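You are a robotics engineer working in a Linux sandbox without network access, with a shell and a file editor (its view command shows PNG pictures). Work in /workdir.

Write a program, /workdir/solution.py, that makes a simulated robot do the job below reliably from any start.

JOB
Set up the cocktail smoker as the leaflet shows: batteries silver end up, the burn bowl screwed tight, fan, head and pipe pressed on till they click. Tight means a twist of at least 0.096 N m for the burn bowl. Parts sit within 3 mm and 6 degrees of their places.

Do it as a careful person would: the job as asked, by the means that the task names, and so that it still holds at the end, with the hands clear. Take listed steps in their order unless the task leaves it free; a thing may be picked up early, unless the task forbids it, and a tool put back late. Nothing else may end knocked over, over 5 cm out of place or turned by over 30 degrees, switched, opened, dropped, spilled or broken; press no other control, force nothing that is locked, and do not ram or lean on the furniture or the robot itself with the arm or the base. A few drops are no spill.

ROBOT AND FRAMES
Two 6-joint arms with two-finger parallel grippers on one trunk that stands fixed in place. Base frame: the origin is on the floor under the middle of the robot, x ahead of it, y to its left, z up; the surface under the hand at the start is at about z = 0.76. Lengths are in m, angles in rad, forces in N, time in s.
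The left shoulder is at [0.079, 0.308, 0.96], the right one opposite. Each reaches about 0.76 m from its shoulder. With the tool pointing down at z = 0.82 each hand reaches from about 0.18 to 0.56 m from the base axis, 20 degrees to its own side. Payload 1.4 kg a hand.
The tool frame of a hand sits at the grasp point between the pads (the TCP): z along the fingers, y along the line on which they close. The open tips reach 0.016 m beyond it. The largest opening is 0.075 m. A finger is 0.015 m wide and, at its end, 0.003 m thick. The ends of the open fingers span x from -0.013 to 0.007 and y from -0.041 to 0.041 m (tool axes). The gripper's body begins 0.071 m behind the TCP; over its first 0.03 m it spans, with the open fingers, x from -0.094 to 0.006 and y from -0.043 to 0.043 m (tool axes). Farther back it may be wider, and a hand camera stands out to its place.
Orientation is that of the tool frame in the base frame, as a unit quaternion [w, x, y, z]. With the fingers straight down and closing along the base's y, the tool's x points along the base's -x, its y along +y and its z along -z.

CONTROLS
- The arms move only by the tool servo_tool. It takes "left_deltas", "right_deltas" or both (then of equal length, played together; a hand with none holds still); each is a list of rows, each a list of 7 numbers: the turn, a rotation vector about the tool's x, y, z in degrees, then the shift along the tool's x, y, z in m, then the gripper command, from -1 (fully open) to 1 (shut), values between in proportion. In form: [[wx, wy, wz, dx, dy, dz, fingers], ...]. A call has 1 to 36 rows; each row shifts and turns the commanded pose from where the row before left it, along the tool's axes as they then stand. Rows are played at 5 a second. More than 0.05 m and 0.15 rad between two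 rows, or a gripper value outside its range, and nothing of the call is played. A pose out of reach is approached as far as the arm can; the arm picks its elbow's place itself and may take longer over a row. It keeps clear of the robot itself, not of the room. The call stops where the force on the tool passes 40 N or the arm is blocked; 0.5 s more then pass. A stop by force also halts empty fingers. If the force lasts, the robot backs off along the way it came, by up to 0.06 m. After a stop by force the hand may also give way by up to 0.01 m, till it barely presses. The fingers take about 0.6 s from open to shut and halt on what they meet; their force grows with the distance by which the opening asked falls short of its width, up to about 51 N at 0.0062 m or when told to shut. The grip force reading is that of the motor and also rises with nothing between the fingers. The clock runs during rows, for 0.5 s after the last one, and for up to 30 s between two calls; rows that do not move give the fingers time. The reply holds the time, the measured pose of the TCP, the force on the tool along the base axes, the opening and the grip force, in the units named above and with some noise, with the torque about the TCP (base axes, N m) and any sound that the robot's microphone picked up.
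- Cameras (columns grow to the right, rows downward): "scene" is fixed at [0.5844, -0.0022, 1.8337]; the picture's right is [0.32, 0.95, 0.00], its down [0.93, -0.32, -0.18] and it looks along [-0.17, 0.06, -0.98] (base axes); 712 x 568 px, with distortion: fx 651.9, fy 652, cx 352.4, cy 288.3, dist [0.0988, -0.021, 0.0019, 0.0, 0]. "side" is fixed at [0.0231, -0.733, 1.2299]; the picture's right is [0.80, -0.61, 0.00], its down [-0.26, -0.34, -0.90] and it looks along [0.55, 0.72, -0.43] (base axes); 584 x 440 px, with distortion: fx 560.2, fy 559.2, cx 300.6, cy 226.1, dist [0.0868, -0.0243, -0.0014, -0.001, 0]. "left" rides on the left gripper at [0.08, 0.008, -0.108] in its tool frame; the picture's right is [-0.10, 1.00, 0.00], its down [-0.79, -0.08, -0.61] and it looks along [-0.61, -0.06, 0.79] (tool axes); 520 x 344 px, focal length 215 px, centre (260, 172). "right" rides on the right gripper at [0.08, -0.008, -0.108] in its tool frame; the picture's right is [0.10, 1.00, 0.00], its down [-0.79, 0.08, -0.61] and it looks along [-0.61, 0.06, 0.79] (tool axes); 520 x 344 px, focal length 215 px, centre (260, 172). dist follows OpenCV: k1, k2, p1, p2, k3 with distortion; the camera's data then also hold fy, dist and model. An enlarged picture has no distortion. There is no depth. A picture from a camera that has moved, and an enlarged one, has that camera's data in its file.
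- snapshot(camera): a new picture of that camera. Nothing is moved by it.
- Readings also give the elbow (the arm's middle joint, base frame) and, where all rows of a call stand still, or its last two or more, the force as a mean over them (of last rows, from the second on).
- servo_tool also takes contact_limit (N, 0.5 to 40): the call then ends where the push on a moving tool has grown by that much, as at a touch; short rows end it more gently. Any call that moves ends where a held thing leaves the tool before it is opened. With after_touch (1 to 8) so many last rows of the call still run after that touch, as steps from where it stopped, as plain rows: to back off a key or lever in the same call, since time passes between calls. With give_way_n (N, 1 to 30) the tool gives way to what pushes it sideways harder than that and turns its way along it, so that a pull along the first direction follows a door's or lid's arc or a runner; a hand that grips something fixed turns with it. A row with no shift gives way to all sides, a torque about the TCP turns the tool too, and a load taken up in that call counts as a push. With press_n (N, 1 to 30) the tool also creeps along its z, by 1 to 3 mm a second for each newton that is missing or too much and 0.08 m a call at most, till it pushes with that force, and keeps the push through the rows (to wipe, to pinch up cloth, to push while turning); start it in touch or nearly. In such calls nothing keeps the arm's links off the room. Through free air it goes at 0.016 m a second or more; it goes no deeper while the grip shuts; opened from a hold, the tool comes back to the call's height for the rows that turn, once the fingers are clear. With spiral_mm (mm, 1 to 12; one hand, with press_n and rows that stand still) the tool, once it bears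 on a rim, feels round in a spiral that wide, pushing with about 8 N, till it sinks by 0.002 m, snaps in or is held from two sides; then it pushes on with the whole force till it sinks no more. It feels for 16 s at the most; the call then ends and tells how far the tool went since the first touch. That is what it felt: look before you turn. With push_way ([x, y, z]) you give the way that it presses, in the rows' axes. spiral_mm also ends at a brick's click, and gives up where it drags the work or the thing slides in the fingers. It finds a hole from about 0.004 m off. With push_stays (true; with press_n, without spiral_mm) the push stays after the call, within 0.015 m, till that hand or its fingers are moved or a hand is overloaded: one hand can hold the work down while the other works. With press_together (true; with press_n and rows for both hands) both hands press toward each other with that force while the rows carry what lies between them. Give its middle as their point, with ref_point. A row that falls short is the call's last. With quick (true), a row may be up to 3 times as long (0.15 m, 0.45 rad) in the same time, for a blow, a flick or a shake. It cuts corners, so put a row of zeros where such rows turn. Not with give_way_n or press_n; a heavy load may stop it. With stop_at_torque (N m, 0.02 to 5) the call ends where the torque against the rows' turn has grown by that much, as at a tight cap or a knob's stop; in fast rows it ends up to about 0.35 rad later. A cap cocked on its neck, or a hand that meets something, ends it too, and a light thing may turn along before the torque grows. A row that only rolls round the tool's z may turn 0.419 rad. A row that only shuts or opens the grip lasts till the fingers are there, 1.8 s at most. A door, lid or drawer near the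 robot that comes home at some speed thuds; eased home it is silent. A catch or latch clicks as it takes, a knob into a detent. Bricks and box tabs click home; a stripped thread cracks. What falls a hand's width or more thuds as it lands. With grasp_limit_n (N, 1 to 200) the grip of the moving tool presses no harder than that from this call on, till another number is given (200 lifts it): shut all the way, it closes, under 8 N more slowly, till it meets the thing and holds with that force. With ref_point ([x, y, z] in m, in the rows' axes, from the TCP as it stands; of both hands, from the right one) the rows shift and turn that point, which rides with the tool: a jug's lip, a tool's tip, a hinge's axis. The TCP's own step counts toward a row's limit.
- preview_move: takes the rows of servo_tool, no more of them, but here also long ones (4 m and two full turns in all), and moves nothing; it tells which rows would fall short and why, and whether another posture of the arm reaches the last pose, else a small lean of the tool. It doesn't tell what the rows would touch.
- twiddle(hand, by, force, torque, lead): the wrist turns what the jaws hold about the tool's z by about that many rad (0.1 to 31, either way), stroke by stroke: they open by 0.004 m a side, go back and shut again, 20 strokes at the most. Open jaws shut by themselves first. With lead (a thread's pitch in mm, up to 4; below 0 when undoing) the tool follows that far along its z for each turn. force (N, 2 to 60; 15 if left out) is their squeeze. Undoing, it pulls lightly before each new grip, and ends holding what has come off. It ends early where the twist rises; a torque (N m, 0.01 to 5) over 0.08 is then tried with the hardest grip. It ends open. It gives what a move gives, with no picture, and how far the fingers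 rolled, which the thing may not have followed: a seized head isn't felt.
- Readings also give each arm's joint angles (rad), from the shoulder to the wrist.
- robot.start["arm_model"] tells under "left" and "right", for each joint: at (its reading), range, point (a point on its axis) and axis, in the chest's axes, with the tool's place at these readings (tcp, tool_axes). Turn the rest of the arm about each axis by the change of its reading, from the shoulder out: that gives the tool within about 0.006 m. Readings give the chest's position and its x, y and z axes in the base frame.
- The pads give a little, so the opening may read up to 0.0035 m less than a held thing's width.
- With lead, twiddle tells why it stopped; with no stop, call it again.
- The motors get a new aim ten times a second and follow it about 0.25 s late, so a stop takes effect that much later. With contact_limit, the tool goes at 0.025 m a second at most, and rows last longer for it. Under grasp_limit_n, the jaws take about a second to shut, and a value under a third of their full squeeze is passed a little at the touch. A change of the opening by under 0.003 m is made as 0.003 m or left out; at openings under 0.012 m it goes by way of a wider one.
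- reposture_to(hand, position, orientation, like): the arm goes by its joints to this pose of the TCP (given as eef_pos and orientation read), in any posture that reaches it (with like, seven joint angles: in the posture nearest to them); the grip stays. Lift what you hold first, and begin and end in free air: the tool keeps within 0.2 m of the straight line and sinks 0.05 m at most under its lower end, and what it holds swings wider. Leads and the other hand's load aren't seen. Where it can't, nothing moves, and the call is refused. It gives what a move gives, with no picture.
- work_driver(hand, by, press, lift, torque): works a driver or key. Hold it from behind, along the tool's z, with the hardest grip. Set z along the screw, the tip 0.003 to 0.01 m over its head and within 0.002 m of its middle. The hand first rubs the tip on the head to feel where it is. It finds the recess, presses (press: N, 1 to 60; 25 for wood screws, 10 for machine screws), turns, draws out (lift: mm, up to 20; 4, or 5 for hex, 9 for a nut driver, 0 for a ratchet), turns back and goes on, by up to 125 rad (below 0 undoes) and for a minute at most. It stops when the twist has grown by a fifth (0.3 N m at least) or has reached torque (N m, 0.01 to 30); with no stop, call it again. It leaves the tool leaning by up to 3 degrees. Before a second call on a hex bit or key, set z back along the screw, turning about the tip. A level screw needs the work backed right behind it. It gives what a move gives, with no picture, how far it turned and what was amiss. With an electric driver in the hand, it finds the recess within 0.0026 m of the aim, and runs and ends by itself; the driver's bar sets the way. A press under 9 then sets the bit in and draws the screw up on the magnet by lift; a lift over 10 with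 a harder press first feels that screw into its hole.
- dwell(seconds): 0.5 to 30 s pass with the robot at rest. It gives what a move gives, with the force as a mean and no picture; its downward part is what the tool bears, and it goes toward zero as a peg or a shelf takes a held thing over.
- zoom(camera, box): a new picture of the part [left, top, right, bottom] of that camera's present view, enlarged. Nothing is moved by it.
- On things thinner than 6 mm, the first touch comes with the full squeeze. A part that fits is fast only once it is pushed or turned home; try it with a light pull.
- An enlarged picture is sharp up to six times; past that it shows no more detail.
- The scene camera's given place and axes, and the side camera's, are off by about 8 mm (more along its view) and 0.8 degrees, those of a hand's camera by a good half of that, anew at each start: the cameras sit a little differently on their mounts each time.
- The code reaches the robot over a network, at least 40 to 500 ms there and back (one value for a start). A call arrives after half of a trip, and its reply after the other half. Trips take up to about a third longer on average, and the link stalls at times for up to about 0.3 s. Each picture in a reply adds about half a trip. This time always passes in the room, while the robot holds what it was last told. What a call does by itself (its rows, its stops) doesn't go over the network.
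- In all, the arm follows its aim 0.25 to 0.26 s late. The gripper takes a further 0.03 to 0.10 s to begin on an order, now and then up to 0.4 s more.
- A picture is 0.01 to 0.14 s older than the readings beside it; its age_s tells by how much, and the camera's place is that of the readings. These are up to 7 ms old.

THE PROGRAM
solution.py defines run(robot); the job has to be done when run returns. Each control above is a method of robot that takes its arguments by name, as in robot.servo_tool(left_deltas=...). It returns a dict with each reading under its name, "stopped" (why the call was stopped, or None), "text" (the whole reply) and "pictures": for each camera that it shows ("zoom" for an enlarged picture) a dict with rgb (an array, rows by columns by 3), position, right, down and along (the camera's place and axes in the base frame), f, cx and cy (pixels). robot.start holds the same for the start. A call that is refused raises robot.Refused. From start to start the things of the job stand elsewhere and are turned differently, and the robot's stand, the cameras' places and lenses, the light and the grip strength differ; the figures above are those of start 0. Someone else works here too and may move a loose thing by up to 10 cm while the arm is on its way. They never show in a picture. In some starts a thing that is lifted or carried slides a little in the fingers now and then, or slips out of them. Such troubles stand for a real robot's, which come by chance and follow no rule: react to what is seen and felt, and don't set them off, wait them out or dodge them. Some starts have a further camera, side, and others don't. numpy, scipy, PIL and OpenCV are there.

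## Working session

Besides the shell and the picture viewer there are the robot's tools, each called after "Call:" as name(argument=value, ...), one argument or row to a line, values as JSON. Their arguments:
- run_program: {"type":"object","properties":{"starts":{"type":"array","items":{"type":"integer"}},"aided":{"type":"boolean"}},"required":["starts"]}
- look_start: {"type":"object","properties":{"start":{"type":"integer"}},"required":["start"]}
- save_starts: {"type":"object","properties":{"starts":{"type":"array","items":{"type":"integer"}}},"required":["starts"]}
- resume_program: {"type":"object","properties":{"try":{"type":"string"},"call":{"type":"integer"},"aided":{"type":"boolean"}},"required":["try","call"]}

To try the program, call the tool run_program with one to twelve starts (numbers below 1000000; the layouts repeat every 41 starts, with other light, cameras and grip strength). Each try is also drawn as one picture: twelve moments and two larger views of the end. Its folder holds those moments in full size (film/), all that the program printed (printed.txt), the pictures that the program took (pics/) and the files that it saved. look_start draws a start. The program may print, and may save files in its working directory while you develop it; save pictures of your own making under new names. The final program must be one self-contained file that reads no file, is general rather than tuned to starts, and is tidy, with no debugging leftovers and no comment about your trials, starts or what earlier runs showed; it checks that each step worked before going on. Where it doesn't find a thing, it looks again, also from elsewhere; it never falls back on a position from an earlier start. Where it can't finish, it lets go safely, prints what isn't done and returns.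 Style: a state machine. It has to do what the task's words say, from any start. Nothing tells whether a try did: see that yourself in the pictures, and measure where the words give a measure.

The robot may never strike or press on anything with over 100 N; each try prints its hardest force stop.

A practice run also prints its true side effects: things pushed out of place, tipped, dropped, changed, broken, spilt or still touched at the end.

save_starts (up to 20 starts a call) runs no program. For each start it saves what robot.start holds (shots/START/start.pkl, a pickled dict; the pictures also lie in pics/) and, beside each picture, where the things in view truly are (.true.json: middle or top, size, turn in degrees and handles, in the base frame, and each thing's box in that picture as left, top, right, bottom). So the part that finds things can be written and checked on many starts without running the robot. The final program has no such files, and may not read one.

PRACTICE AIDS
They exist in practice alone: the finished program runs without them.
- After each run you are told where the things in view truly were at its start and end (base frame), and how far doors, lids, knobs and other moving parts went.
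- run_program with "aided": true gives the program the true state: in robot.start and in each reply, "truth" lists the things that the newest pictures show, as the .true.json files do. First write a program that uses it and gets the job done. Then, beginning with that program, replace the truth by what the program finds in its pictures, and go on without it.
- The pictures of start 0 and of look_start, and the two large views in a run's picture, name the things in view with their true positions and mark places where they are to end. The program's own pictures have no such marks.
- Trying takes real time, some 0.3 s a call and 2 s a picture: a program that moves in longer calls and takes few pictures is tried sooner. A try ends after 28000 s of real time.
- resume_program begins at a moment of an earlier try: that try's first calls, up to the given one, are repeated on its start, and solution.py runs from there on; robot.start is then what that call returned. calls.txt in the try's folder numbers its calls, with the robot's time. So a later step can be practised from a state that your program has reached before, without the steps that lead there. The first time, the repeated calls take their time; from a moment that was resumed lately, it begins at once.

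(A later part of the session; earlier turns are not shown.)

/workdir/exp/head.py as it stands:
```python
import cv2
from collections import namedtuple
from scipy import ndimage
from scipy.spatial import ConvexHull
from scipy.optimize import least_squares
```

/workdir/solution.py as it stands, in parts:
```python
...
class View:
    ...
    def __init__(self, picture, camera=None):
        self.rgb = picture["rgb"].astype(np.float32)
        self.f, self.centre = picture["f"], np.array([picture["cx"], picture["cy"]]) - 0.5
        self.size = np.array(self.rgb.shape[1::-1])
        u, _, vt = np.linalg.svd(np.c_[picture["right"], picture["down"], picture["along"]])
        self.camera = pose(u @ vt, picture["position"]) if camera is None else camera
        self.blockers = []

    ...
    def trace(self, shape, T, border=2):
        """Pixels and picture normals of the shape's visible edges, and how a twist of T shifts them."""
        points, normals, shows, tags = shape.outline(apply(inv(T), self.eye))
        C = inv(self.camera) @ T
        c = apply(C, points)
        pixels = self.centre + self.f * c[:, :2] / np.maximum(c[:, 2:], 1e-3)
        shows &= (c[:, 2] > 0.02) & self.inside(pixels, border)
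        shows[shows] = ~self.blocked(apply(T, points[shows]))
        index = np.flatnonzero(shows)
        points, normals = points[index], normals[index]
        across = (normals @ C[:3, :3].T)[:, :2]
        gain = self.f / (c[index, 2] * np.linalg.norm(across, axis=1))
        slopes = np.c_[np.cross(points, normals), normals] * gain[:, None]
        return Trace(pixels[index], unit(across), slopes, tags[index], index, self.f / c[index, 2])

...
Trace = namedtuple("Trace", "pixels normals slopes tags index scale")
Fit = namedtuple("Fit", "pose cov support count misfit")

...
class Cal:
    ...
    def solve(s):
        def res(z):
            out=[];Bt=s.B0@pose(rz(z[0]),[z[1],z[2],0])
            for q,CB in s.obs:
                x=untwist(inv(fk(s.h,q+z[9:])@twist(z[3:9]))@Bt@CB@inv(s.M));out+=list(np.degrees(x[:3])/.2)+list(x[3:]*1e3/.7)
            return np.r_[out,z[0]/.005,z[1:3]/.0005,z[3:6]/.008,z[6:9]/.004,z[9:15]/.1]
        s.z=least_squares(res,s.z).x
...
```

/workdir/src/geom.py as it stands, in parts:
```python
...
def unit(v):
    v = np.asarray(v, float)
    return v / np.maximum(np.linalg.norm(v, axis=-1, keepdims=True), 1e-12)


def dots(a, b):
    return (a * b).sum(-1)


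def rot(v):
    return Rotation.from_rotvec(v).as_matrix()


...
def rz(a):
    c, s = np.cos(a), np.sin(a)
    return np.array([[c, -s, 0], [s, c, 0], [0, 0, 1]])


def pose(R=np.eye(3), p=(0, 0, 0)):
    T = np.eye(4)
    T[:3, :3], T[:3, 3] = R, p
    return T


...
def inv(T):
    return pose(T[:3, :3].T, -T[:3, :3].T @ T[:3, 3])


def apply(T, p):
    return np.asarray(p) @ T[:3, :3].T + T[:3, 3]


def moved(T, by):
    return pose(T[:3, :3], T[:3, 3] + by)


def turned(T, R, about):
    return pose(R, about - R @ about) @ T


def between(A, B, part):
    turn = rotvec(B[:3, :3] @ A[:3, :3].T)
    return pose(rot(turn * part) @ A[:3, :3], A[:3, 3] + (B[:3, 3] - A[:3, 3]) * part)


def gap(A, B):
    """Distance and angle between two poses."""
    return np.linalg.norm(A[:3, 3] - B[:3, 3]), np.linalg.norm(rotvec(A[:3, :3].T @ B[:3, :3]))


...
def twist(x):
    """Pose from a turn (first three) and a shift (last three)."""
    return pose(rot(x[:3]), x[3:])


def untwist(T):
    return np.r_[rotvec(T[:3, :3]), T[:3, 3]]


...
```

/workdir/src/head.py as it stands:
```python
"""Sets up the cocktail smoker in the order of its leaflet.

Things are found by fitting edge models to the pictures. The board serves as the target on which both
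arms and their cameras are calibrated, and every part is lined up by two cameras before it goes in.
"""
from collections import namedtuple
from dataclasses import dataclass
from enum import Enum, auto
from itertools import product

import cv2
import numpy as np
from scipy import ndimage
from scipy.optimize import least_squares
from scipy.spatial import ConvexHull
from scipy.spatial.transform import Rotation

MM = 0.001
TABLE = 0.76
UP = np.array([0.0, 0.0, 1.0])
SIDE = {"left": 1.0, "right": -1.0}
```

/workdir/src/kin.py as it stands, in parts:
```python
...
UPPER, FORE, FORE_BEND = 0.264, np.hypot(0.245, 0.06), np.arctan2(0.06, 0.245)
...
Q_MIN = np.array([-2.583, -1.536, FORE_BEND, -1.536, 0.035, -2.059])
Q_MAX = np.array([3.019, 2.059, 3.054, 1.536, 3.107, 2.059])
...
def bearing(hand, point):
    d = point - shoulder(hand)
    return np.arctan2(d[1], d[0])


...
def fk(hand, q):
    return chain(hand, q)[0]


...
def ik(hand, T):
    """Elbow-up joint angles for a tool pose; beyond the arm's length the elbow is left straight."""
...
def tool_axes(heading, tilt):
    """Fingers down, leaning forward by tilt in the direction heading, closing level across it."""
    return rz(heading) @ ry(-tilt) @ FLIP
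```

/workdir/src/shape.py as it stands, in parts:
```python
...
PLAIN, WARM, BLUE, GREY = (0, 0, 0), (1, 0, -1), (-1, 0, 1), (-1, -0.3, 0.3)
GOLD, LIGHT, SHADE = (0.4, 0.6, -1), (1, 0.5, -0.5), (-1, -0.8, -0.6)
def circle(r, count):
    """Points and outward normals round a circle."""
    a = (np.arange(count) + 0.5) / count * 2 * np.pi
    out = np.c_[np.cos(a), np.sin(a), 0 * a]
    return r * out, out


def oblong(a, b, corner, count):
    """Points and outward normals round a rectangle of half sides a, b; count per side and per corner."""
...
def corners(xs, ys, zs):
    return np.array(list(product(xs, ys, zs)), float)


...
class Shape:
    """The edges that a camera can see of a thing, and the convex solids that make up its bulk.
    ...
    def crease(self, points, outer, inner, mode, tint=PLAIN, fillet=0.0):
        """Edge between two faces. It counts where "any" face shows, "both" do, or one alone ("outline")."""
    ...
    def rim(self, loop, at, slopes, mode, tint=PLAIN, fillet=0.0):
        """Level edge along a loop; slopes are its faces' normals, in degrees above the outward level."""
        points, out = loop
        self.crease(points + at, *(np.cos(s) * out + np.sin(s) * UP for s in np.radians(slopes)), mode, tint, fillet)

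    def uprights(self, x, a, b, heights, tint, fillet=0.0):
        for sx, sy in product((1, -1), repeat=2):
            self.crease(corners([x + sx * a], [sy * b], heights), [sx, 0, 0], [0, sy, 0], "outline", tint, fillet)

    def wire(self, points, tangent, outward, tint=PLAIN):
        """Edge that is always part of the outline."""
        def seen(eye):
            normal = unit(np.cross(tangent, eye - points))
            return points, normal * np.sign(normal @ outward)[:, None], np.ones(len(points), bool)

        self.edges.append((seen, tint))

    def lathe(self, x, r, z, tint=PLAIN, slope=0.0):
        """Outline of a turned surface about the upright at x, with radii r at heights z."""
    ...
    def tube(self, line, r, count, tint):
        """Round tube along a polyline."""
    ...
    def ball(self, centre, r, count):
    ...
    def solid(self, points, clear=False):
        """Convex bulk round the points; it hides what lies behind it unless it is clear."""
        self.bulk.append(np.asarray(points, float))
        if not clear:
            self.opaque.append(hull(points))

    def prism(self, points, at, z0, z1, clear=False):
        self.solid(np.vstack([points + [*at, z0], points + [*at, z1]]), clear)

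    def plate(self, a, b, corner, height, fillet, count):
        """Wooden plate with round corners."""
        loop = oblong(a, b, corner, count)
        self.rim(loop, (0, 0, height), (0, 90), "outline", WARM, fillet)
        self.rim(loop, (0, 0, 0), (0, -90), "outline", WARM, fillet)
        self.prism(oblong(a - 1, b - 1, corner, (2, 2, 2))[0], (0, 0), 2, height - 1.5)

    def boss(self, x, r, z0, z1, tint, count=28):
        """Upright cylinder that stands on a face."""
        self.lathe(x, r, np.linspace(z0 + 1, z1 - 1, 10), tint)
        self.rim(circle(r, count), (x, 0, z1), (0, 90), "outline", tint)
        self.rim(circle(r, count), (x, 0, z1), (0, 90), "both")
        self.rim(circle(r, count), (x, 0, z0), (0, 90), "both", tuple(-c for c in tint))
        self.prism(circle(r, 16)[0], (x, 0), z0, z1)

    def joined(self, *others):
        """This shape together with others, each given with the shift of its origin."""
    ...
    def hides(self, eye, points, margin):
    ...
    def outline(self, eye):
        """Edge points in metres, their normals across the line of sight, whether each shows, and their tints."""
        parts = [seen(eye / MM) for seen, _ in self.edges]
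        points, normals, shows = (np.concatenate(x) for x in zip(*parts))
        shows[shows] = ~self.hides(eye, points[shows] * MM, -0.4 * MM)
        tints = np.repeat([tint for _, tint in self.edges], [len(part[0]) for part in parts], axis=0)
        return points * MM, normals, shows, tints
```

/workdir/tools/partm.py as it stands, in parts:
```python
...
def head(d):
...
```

```bash
cd /workdir && cat > src/things.py <<'E'


# ---------------------------------------------------------------- the things; origins lie in the middle of the foot

UNIT_X, UNIT_TOP, RING_X, DECK, MOTOR_X, MOTOR_TOP = 82, 73.7, -62, 18.6, 94, 80.5
CELL_X, CELL_Y, SOCKET_X, STUD_X, LID = 62.6, 10.2, -24.5, 18, 29.3
RACK_TOP, LEG_X, BAR_Z, SHORT_LEG = 14, 61, 78, 34


def board_shape():
    s = Shape()
    s.plate(135, 72, 18, DECK, 3, (30, 16, 4))
    s.rim(oblong(38.1, 27.2, 2.5, (18, 13, 0)), (UNIT_X, 0, DECK), (0, 90), "both", WARM)
    s.uprights(UNIT_X, 38.1, 27.2, np.linspace(DECK + 3, UNIT_TOP - 3, 16), GREY, 2)
    s.prism(corners((-37.6, 37.6), (-26.8, 26.8), [0]), (UNIT_X, 0), 0, UNIT_TOP - 0.4)
    for r, out, count in ((51.1, 0, 60), (25.5, 180, 40)):
        s.rim(circle(r, count), (RING_X, 0, DECK), (out, 90), "both", WARM)
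        s.rim(circle(r, count), (RING_X, 0, 25.1), (out, 90), "outline", GREY, 3.5)
    return s


def works_shape():
    """What shows of the motor unit's top until the head is on."""
    s = Shape()
    s.rim(oblong(38.1, 27.2, 2.5, (18, 13, 0)), (UNIT_X, 0, UNIT_TOP), (0, 90), "outline", GREY, 2)
    s.rim(oblong(31.8, 20.2, 1, (18, 13, 0)), (UNIT_X, 0, 79.5), (20, 90), "outline", GREY)
    for xs, ys in (((-33, 33), (19.5, 22)), ((-33, 33), (-22, -19.5)), ((30.5, 33), (-22, 22)), ((-33, -30.5), (-22, 22))):
        s.prism(corners(xs, ys, [0]), (UNIT_X, 0), 70, 78.8)
    s.rim(circle(9.1, 28), (MOTOR_X, 0, MOTOR_TOP), (0, 90), "any")
    s.lathe(MOTOR_X, 2.47, np.linspace(82, 89, 5))
    s.prism(circle(2.5, 8)[0], (MOTOR_X, 0), 70, 90.5)
    for y in (CELL_Y, -CELL_Y):
        s.rim(circle(9.6, 20), (CELL_X, y, 76.4), (0, 90), "any", (1, 1, 1))
    return s


def rack_shape():
    s = Shape()
    s.plate(80, 26, 8, RACK_TOP, 2.5, (24, 8, 2))
    for x in (-52, 0):
        s.rim(circle(10.5, 16), (x, 0, 28), (0, 90), "any")
        s.prism(circle(10, 12)[0], (x, 0), RACK_TOP, 28)
    return s


def stand_shape():
    """The pipe's holder, in the pipe's axes."""
    s = Shape()
    s.plate(86, 28, 8, RACK_TOP, 2.5, (24, 8, 2))
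    for x, top in ((LEG_X, 28), (-LEG_X, 28 + SHORT_LEG)):
        s.lathe(x, 8.6, np.arange(RACK_TOP + 2, top, 4))
        s.prism(circle(8.6, 12)[0], (x, 0), RACK_TOP, top)
    return s


def battery_shape():
    s = Shape()
    s.lathe(0, 7.1, np.linspace(2, 32, 18), BLUE)
    s.lathe(0, 7.1, np.linspace(34.5, 47, 8))
    s.rim(circle(7.1, 24), (0, 0, 33.4), (-5, 5), "both", WARM)
    s.rim(circle(7.1, 24), (0, 0, 48.2), (0, 90), "any", fillet=0.1)
    s.rim(circle(7.1, 24), (0, 0, 0), (0, -90), "outline", BLUE, 0.3)
    s.rim(circle(2.4, 10), (0, 0, 50.1), (0, 90), "outline", fillet=0.3)
    s.prism(circle(7.1, 16)[0], (0, 0), 0, 48.2)
    return s


def pellet_shape():
    s = Shape()
    s.lathe(0, 7.55, np.linspace(2, 28, 16))
    s.rim(circle(7.55, 28), (0, 0, 29.7), (0, 90), "outline", fillet=1.3)
    s.rim(circle(7.55, 28), (0, 0, 0), (0, -90), "outline", fillet=1.3)
    s.prism(circle(7.2, 16)[0], (0, 0), 0.5, 29.5)
    return s


def fan_shape():
    s = Shape()
    s.rim(circle(16, 44), (0, 0, 0), (0, -90), "outline", WARM, 0.3)
    s.rim(circle(16, 44), (0, 0, 2), (0, 90), "outline", WARM, 0.3)
    s.rim(circle(5, 22), (0, 0, 13.8), (0, 90), "outline", LIGHT, 0.5)
    s.prism(circle(16, 20)[0], (0, 0), 0, 2)
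    s.prism(circle(4.7, 10)[0], (0, 0), 0, 13.5)
    turns = np.array([rz(k * np.pi / 5) for k in range(10)])

    def all_round(points):
        return np.vstack([np.broadcast_to(points, (4, 3)) @ R.T for R in turns])

    for side in (1, -1):
        top, end = corners(np.linspace(7.5, 15, 4), [0.69 * side], [12.8]), corners([16.1], [0.69 * side], (3.5, 6, 9, 11.5))
        s.crease(all_round(top), all_round([0, side, 0]), UP, "any", LIGHT)
        s.crease(all_round(end), all_round([1, 0, 0]), all_round([0, side, 0]), "outline")
    for R in turns:
        s.prism(corners((0, 16.1), (-0.69, 0.69), [0]) @ R.T, (0, 0), 0, 12.8)
    return s


def head_shape():
    s = Shape()
    s.rim(oblong(38, 27, 1, (20, 14, 0)), (0, 0, 0), (0, -90), "outline", GREY)
    s.uprights(0, 38, 27, np.linspace(2, 23, 8), GREY)
    s.rim(oblong(36.9, 26.1, 3, (20, 14, 0)), (0, 0, LID), (0, 90), "outline", GREY, 3.3)
    s.solid(np.vstack([corners((-38, 38), (-27, 27), (0, 24)), corners((-34, 34), (-23, 23), [LID - 0.3])]))
    s.boss(SOCKET_X, 9, LID, 44.8, WARM)
    s.lathe(STUD_X, 4.8, np.linspace(LID + 1, 35.5, 4), GOLD)
    s.rim(circle(4.05, 16), (STUD_X, 0, 38.1), (30, 90), "outline", GOLD)
    s.rim(circle(4.8, 16), (STUD_X, 0, LID), (0, 90), "both", BLUE)
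    s.prism(circle(4.2, 12)[0], (STUD_X, 0), LID, 38.1)
    return s


def bowl_shape():
    s = Shape()
    s.lathe(0, 13.45, np.linspace(13, 25, 12), GOLD)
    s.lathe(0, np.linspace(10.1, 11.2, 6), np.linspace(1, 10.5, 6), GOLD)
    s.rim(circle(13.45, 36), (0, 0, 26.1), (0, 90), "outline", GOLD)
    s.rim(circle(13.45, 18), (0, 0, 26.1), (0, 90), "both")
    s.rim(circle(13.45, 36), (0, 0, 11.8), (0, -90), "outline")
    s.rim(circle(10.05, 28), (0, 0, 0), (0, -90), "outline", GOLD)
    s.rim(circle(11.1, 32), (0, 0, 26.1), (135, 90), "any")
    s.prism(circle(13.45, 18)[0], (0, 0), 11.8, 26.1)
    s.prism(circle(10, 14)[0], (0, 0), 0, 11.8)
    return s


def pipe_shape():
    s = Shape()
    a = np.linspace(0, np.pi / 2, 7)
    bend = np.c_[LEG_X - 20 + 20 * np.cos(a), 0 * a, BAR_Z - 20 + 20 * np.sin(a)]
    s.tube(np.vstack([[LEG_X, 0, 0], bend, bend[::-1] * [-1, 1, 1], [-LEG_X, 0, SHORT_LEG]]), 4.95, 80, WARM)
    for x, z in ((LEG_X, 0), (-LEG_X, SHORT_LEG)):
        s.rim(circle(4.95, 12), (x, 0, z), (0, -90), "outline", WARM, 0.5)
    return s


def glass_shape():
    s = Shape()
    s.rim(circle(29.1, 48), (0, 0, 64), (0, 90), "any", SHADE)
    s.rim(circle(27, 48), (0, 0, 64), (180, 90), "any", SHADE)
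    s.lathe(0, np.linspace(25.6, 28.9, 16), np.linspace(3, 61, 16), slope=-0.058)
    s.rim(circle(25.4, 30), (0, 0, 0), (-4, -90), "outline")
    s.solid(np.vstack([circle(25.4, 16)[0], circle(29.1, 16)[0] + 64 * UP]), clear=True)
    return s


def ice_shape():
    s = Shape()
    s.ball(20 * UP, 20, 48)
    return s


def mould_shape():
    s = Shape()
    s.rim(circle(22, 40), (0, 0, 9.8), (0, 90), "outline", BLUE)
    s.rim(circle(22, 40), (0, 0, 9.8), (0, 90), "both")
    s.rim(circle(22, 40), (0, 0, 0), (0, -90), "outline", BLUE)
    s.lathe(0, 22, np.linspace(1, 9, 4), BLUE)
    s.prism(circle(22, 20)[0], (0, 0), 0, 9.8)
    return s


def dome_shape():
    s = Shape()
    a = np.linspace(0.08, 1.25, 12)
    r, z = 54.8 * np.cos(a), 65.5 + 47 * np.sin(a)
    s.lathe(0, 54.8, np.linspace(3, 65, 14))
    s.lathe(0, r, z, slope=np.arctan2(54.8 * np.sin(a), 47 * np.cos(a)))
    s.rim(circle(54.8, 40), (0, 0, 0), (0, -90), "outline")
    s.boss(0, 12, 110, 130, WARM)
    s.rim(circle(7.2, 20), (0, 0, 130), (135, 90), "any")
    s.solid(np.vstack([circle(55, 16)[0]] + [circle(u, 16)[0] + v * UP for u, v in zip(r[::3], z[::3])]), clear=True)
    return s


def leaflet_shape():
    """Only its bulk, in the board's axes: it stands behind the board and leans back."""
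    s = Shape()
    s.solid(np.vstack([corners((-225, 245), (98, 260), [0]), corners((-225, 245), (165, 200), [295])]), clear=True)
    return s


def finger_shape(width):
    """The outlines of both fingers as the hand's own camera sees them, in tool axes."""
    s = Shape()
    outer = np.array([[6, 1.61, 14.8], [6.45, 6.22, -12.75], [6.9, 8.6, -19.6], [7.45, 17.9, -42.6]])
    inner = np.array([[-8.1, 0, 14.8], [-17.5, 0, 4.7], [-29, 0, -12.6], [-59.2, 2.8, -42.6]])
    for side in (1, -1):
        for line, out in ((outer, side), (inner, -side)):
            line = (line + [0, width / 2, 0]) * [1, side, 1]
            for a, b in zip(line, line[1:]):
                s.wire(np.linspace(a, b, 10)[1:-1], b - a, [0, out, 0], BLUE)
        s.wire(corners([4.5], side * (width / 2 + np.array([0.4, 0.8, 1.2])), [15.8]), [0, 1, 0], [0.5, 0, 1], BLUE)
    return s


def hand_blocks(width):
    """Corners of the blocks that make up a gripper opened to width: fingers, body, motor, camera and its stalk."""
    sections = [corners((back, 6.5), (0, thick), [z]) for z, back, thick in
                ((16, -6, 2), (5, -17, 3.5), (-13, -29, 6.3), (-43, -59, 18), (-66, -90, 30))]
    blocks = [(np.stack([a, b], 1).reshape(8, 3) + [0, width / 2, 0]) * [1, side, 1]
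              for side in (1, -1) for a, b in zip(sections, sections[1:])]
    return blocks + [corners((-94, 8), (-48, 48), (-66, -104)), corners((-90, -8), (-38, 38), (-104, -205)),
                     corners((76, 106), (-24, 24), (-102, -136)), corners((-10, 80), (-12, 12), (-112, -132))]


SHAPES = {"board": board_shape().joined((works_shape(), (0, 0, 0))), "rack": rack_shape(), "stand": stand_shape(),
          "far battery": battery_shape(), "near battery": battery_shape(), "pellet": pellet_shape(),
          "fan": fan_shape(), "head": head_shape(), "bowl": bowl_shape(), "pipe": pipe_shape(),
          "glass": glass_shape(), "ice": ice_shape(), "mould": mould_shape(), "dome": dome_shape(),
          "leaflet": leaflet_shape()}
E
cat > src/arm.py <<'E'


# ---------------------------------------------------------------- one arm

STIFFNESS = np.array([80.0, 80.0, 80.0, 14.0, 10.0, 10.0])
FRICTION = np.array([4.0, 12.0, 9.0, 7.0, 7.5, 6.0]) * 1e-3
OPEN = 75.0


class Link:
    """The robot and its latest readings."""

    def __init__(self, robot):
        self.robot, self.readings = robot, robot.start

    def picture(self, camera, box=None):
        if box is None:
            return self.robot.snapshot(camera=camera)["pictures"][camera]
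        return self.robot.zoom(camera=camera, box=[float(v) for v in box])["pictures"]["zoom"]


class Arm:
    """One arm. Joint angles and poses are the true ones: the readings corrected by the calibration.

    A joint comes to rest short of its aim by its friction, and off it by its sag; aims allow for both.
    """

    def __init__(self, link, hand):
        self.link, self.hand = link, hand
        self.command, self.opening = self.read_pose(), OPEN
        self.offsets, self.sag, self.way = np.zeros(6), np.zeros(6), np.zeros(6)
        picture = link.robot.start["pictures"][hand]
        self.mount = inv(self.read_pose()) @ camera_pose(picture)
        self.lens = {key: picture[key] for key in ("f", "cx", "cy")}
        self.frame = np.array(picture["rgb"].shape[1::-1])
        self.heard = ""

    def read(self, name):
        return self.link.readings[f"{self.hand}_{name}"]

    def read_pose(self):
        w, x, y, z = self.read("orientation")
        return pose(Rotation.from_quat([x, y, z, w]).as_matrix(), self.read("eef_pos"))

    @property
    def joints(self):
        return ik(self.hand, self.read_pose()) + self.offsets

    @property
    def tool(self):
        return fk(self.hand, self.joints)

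    @property
    def camera(self):
        return self.tool @ self.mount

    @property
    def width(self):
        return self.read("grip_width") / MM

    def slack(self, q):
        """How far the joints q, and their readings, are from the nearest limit."""
        read = q - self.offsets
        return min((read - Q_MIN).min(), (Q_MAX - read).min(), q[2] - FORE_BEND)

    def aim(self, q):
        return q - self.offsets + self.sag + self.way * FRICTION

    def play(self, aims, **options):
        """Sends joint aims as rows. Tells whether all of them were played."""
        poses, rows = [self.command], []
        for aim in aims:
            start, end = poses[-1], fk(self.hand, np.clip(aim, Q_MIN + 0.02, Q_MAX - 0.01))
            far, turn = gap(start, end)
            count = int(max(far / 0.045, turn / 0.14)) + 1
            poses += [between(start, end, (k + 1) / count) for k in range(count)]
        for a, b in zip(poses, poses[1:]):
            step = untwist(inv(a) @ b)
            rows.append([*np.degrees(step[:3]).tolist(), *step[3:].tolist(), float(1 - 2 * self.opening / OPEN)])
        for first in range(0, len(rows), 36):
            reply = self.link.robot.servo_tool(**{self.hand + "_deltas": rows[first:first + 36]}, **options)
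            self.link.readings = reply
            self.heard += " ".join(line for line in reply["text"].splitlines() if line.startswith("sound"))
            if reply["stopped"]:
                self.command, self.way = self.read_pose(), np.zeros(6)
                return False
        self.command = poses[-1]
        return True

    def follow(self, path, pace=1.0, **options):
        """Goes through the joint angles in path, easing in and out; pace 1 is 0.15 m or 0.5 rad a second."""
        path = np.array(path)
        tools = [fk(self.hand, q) for q in path]
        steps = [max(gap(a, b)[0] / 0.03, gap(a, b)[1] / 0.1, 1e-6) / pace for a, b in zip(tools, tools[1:])]
        length = np.r_[0, np.cumsum(steps)]
        count = int(length[-1]) + 3
        done = np.cumsum(np.minimum(np.minimum(np.arange(count) + 1, count - np.arange(count)), 2.5))
        points = np.array([np.interp(np.r_[0, done] / done[-1] * length[-1], length, joint) for joint in path.T]).T
        aims, turning = [], points[0].copy()
        for q in points[1:]:
            goes = np.abs(q - turning) > 0.001
            self.way = np.where(goes, np.sign(q - turning), self.way)
            turning = np.where(goes, q, turning)
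            aims.append(self.aim(q))
        return self.play(aims + aims[-1:], **options)

    def line(self, start, end):
        far, turn = gap(start, end)
        return [ik(self.hand, between(start, end, part)) for part in np.linspace(0, 1, int(max(far / 0.01, turn / 0.05)) + 2)]

    def glide(self, T, pace=1.0, **options):
        """Takes the tool to T in a straight line."""
        return self.follow(self.line(self.tool, T), pace, **options)

    def settle(self, T, onward=-UP, point=np.zeros(3), within=0.4 * MM):
        """Brings the tool exactly to T, with every joint's friction taken up for a next move onward."""
        goal = ik(self.hand, T)
        trend = ik(self.hand, moved(T, 0.01 * onward)) - goal
        way = np.where(np.abs(trend) > 0.001, np.sign(trend), np.where(self.way == 0, 1, self.way))
        for _ in range(5):
            miss = goal - self.joints
            exact = np.linalg.norm(apply(self.tool, point) - apply(T, point)) < within and np.abs(miss).max() < 0.01
            if exact and (way == self.way).all():
                return True
            anew = (np.abs(miss) > 0.0004) | (way != self.way)
            held, self.way = ik(self.hand, self.command), way
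            aim = np.where(anew, self.aim(goal), held)
            back = anew * way * (2.4 * FRICTION + 0.005)
            if not self.play([aim - back * part for part in (1, 1, 0.4, 0.15, 0.05, 0, 0)]):
                return False
            self.sag += anew * (goal - self.joints)
        return False

    def grip(self, opening, force=200.0):
        """Sets the fingers' opening in millimetres, with no more squeeze than force."""
        self.opening = float(np.clip(opening, 0, OPEN))
        return self.play([ik(self.hand, self.command)] * 5, grasp_limit_n=float(force))
E
cat > src/match.py <<'E'


# ---------------------------------------------------------------- fitting edge models to pictures

Trace = namedtuple("Trace", "pixels normals slopes tints scale")
Fit = namedtuple("Fit", "pose cov support count misfit")


def camera_pose(picture):
    u, _, vt = np.linalg.svd(np.c_[picture["right"], picture["down"], picture["along"]])
    return pose(u @ vt, picture["position"])


class View:
    """A picture without distortion, the pose of its camera, and the shapes known to block it."""

    def __init__(self, picture, camera):
        self.rgb = picture["rgb"].astype(np.float32)
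        self.f, self.centre = picture["f"], np.array([picture["cx"], picture["cy"]]) - 0.5
        self.size = np.array(self.rgb.shape[1::-1])
        self.camera, self.blockers, self.maps = camera, [], {}

    @property
    def eye(self):
        return self.camera[:3, 3]

    def project(self, points):
        c = apply(inv(self.camera), points)
        return self.centre + self.f * c[..., :2] / np.maximum(c[..., 2:], 1e-3)

    def ray(self, pixel):
        return unit(self.camera[:3, :3] @ [*(pixel - self.centre) / self.f, 1])

    def inside(self, pixels, border=2):
        return ((pixels >= border) & (pixels <= self.size - 1 - border)).all(-1)

    def colours(self, pixels):
        flat = np.asarray(pixels, np.float32).reshape(len(pixels), -1, 2)
        got = cv2.remap(self.rgb, flat, None, cv2.INTER_LINEAR, borderMode=cv2.BORDER_REPLICATE)
        return got.reshape(*np.shape(pixels)[:-1], 3)

    def trace(self, shape, T, border=2, blocked=True):
        """Pixels and picture normals of the shape's visible edges, and how a twist of T shifts them."""
        points, normals, shows, tints = shape.outline(apply(inv(T), self.eye))
        C = inv(self.camera) @ T
        c = apply(C, points)
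        pixels = self.centre + self.f * c[:, :2] / np.maximum(c[:, 2:], 1e-3)
        shows &= (c[:, 2] > 0.02) & self.inside(pixels, border)
        for blocker, B in self.blockers if blocked else ():
            shows[shows] = ~blocker.hides(apply(inv(B), self.eye), apply(inv(B) @ T, points[shows]), 0.3 * MM)
        points, normals, scale = points[shows], normals[shows], self.f / c[shows, 2]
        across = (normals @ C[:3, :3].T)[:, :2]
        slopes = np.c_[np.cross(points, normals), normals] * (scale / np.linalg.norm(across, axis=1))[:, None]
        return Trace(pixels[shows], unit(across), slopes, tints[shows], scale)

    def edges_near(self, trace, reach):
        """For each traced point, the offsets along its normal of the four best colour steps, and their weights."""
        steps = np.arange(-reach - 3, reach + 4)
        along = np.c_[-trace.normals[:, 1], trace.normals[:, 0]]
        line = trace.pixels[:, None] + steps[:, None] * trace.normals[:, None]
        colour = np.mean([self.colours(line + k * along[:, None]) for k in (-2, -1, 0, 1, 2)], 0)
        slope = ndimage.gaussian_filter1d(colour, 1.0, 1, order=1)
        contrast = slope / (ndimage.gaussian_filter1d(colour, 2.0, 1) + 25)
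        size, weight = np.linalg.norm(slope, axis=2), np.linalg.norm(contrast, axis=2)
        weight = weight ** 2 / (weight ** 2 + 0.04 ** 2) * (0.5 + 0.5 * weight / (weight + 0.15))
        weight *= np.where(dots(contrast, trace.tints[:, None]) > 0, 0.15, 1.0)
        a, b, c = size[:, 2:-4], size[:, 3:-3], size[:, 4:-2]
        weight = np.where((b > a) & (b >= c) & self.inside(line[:, 3:-3]), weight[:, 3:-3], 0)
        offset = steps[3:-3] + np.clip(0.5 * (a - c) / np.minimum(a - 2 * b + c, -1e-6), -0.5, 0.5)
        best = np.argsort(-weight, 1)[:, :4]
        return np.take_along_axis(offset, best, 1), np.take_along_axis(weight, best, 1)

    def responses(self, tint, shrink):
        """How well each place of the shrunk picture suits an edge of this tint, for each of 16 directions."""
        if (tint, shrink) not in self.maps:
            small = cv2.resize(self.rgb, None, fx=1 / shrink, fy=1 / shrink, interpolation=cv2.INTER_AREA)
            small = np.log(cv2.GaussianBlur(small, (0, 0), 0.7) + 25)
            gx, gy = (cv2.Sobel(small, cv2.CV_32F, *d) / 8 for d in ((1, 0), (0, 1)))
            if any(tint):
                gx, gy = (-(g @ np.float32(unit(tint)))[..., None] for g in (gx, gy))
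            total = (gx ** 2 + gy ** 2).sum(2)
            strength, maps = np.sqrt(total) / (np.sqrt(total) + 0.04), []
            for a in np.arange(16) * np.pi / 8:
                g = np.float32(np.cos(a)) * gx + np.float32(np.sin(a)) * gy
                power = ((np.maximum(g, 0) if any(tint) else g) ** 2).sum(2)
                fit = cv2.dilate((power / (total + 1e-9)) ** 3 * strength, np.ones((3, 3), np.uint8))
                maps.append(np.uint8(255 * cv2.GaussianBlur(fit, (0, 0), 1.0)))
            self.maps[tint, shrink] = np.array(maps)
        return self.maps[tint, shrink]


def sweep(view, shape, poses, reach, grain, level=False, best=4):
    """The best few distinct poses among those given, each slid by up to reach across the picture in steps of grain.

    With level they slide at their height, otherwise they swing round the camera.
    """
    found = []
    if not poses:
        return found
    scale = view.f / max(np.median([apply(inv(view.camera), T[:3, 3])[2] for T in poses]), 0.05)
    shrink = max(int(round(grain * scale)), 1)
    n = int(reach * scale / shrink) + 1
    for T in poses:
        trace = view.trace(shape, T, -n * shrink, blocked=len(poses) < 30)
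        if len(trace.pixels) < 12:
            continue
        cells = np.round((trace.pixels + 0.5) / shrink - 0.5).astype(int)
        bins = np.round(np.arctan2(trace.normals[:, 1], trace.normals[:, 0]) * 8 / np.pi).astype(int) % 16
        score = np.zeros((2 * n + 1, 2 * n + 1), np.int32)
        for (u, v), b, tint in zip(cells.tolist(), bins, trace.tints.tolist()):
            top, left = max(n - v, 0), max(n - u, 0)
            part = view.responses(tuple(tint), shrink)[b, v - n + top:max(v + n + 1, 0), u - n + left:max(u + n + 1, 0)]
            score[top:top + part.shape[0], left:left + part.shape[1]] += part
        middle = apply(T, np.vstack(shape.bulk).mean(0) * MM) if level else T[:3, 3]
        pixel = view.project(middle) if level else trace.pixels.mean(0)
        for _ in range(2):
            v, u = np.unravel_index(score.argmax(), score.shape)
            ray = view.ray(pixel + shrink * np.array([u - n, v - n]))
            if not level:
                found.append((score[v, u] / len(bins), turned(T, rot(np.cross(view.ray(pixel), ray)), view.eye)))
            elif ray[2] < -0.05:
                found.append((score[v, u] / len(bins), moved(T, view.eye + ray * (middle - view.eye)[2] / ray[2] - middle)))
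            score[max(v - 4, 0):v + 5, max(u - 4, 0):u + 5] = 0
    kept = []
    for _, T in sorted(found, key=lambda x: -x[0]):
        if len(kept) < best and all(gap(T, K)[0] > 3 * grain or gap(T, K)[1] > 0.2 for K in kept):
            kept.append(T)
    return kept


def refine(views, shape, T, cov, reach, prior=None, rounds=3):
    """Pulls the pose T onto the edges in the views, within reach, under a prior pose of covariance cov."""
    prior, stiffness = T if prior is None else prior, np.linalg.inv(cov)
    for k in range(rounds):
        found = []
        for view in views:
            trace = view.trace(shape, T)
            if len(trace.pixels):
                span = max(reach * np.median(trace.scale) / 2 ** k, 3.0)
                offset, weight = view.edges_near(trace, int(min(span * 1.3, 45)) + 1)
                found.append((trace.slopes, offset, weight, np.full((len(offset), 1), span / 2)))
        if sum(len(f[0]) for f in found) < 12:
            return Fit(T, cov, 0.0, 0, 0.0)
        slopes, offsets, weights, widths = map(np.concatenate, zip(*found))
        drift, x = untwist(inv(prior) @ T), np.zeros(6)
        for step in range(12):
            width = np.maximum(widths * 0.85 ** step, 0.8)
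            likely = weights * np.exp(-0.5 * ((offsets - (slopes @ x)[:, None]) / width) ** 2)
            share = likely / (likely.sum(1, keepdims=True) + 0.08) / (2 * width) ** 2
            info = slopes.T @ (slopes * share.sum(1, keepdims=True))
            x = np.linalg.solve(info + stiffness, slopes.T @ (share * offsets).sum(1) - stiffness @ drift)
        T = T @ twist(x)
    support = (np.minimum(weights * 2, 1) * np.exp(-0.5 * ((offsets - (slopes @ x)[:, None]) / 1.2) ** 2)).max(1)
    drift = untwist(inv(prior) @ T)
    return Fit(T, np.linalg.inv(info + stiffness), support.mean(), len(support), np.sqrt(drift @ stiffness @ drift))


def best_fit(fits):
    return max(fits, key=lambda fit: fit.support, default=Fit(np.eye(4), np.eye(6), 0.0, 0, 0.0))
E
cat > exp/dev.py <<'E'


import pickle, time
np.set_printoptions(precision=4, suppress=True, linewidth=200)
LOG = open('log.txt', 'w')
def say(*a):
    print(*a, file=LOG, flush=True)
E
cat > exp/e4.py <<'E'

def run(robot):
    L=Link(robot);A={h:Arm(L,h) for h in SIDE};out={}
    for h,a in A.items():
        p=np.array([.16,.5*SIDE[h],1.08]);a.follow(np.linspace(a.joints,ik(h,pose(tool_axes(bearing(h,p),.3),p)),10))
    sc=robot.start['pictures']['scene'];H,W=sc['rgb'].shape[:2];pics=[]
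    for i in range(3):
        for j in range(3):
            r=robot.zoom(camera='scene',box=[W*i/3-(4 if i else 0),H*j/3-(3 if j else 0),W*(i+1)/3+(4 if i<2 else 0),H*(j+1)/3+(3 if j<2 else 0)]);pics.append((r['pictures']['zoom'],r.get('truth')))
    pickle.dump((pics,sc,robot.start['truth']),open('data.pkl','wb'))
    rng=np.random.default_rng(0);a=A['right'];h='right'
    P=np.array([.53,-.06,.98]);T0=pose(tool_axes(.3,.75),P)
    a.follow(np.linspace(a.joints,ik(h,T0),20))
    play=a.play
    def logged(aims,**k):
        r=play(aims,**k);say('   ',np.round((a.tool[:3,3]-T[:3,3])*1e3,2),np.round((a.joints-ik(h,T))*1e3,1));return r
    a.play=logged
    for k in range(5):
        T=moved(T0,rng.normal(size=3)*.002);say('settle');a.settle(T)
        if k%2: T=moved(T,-.02*UP);say('down');a.glide(T,.15);T=T0;say('up');a.glide(T,.5)
    T=pose(tool_axes(bearing(h,np.array([.4,-.25,0])),.3),[.4,-.25,.93]);a.glide(T);T0=T
    for k in range(3):
        T=moved(T0,rng.normal(size=3)*.002);say('settle');a.settle(T)
    T=moved(T,-.03*UP);say('down');a.glide(T,.25)
E
cat > tools/mk.sh <<'E'
#!/bin/bash
cd /workdir; cat src/head.py src/geom.py src/kin.py src/shape.py src/things.py src/match.py src/arm.py "$@" > solution.py; python -c "exec(open('solution.py').read().replace(\"open('log.txt'\",\"open('/dev/null'\"))"
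E
tools/mk.sh exp/dev.py exp/e4.py
```

```text
(no output)
```

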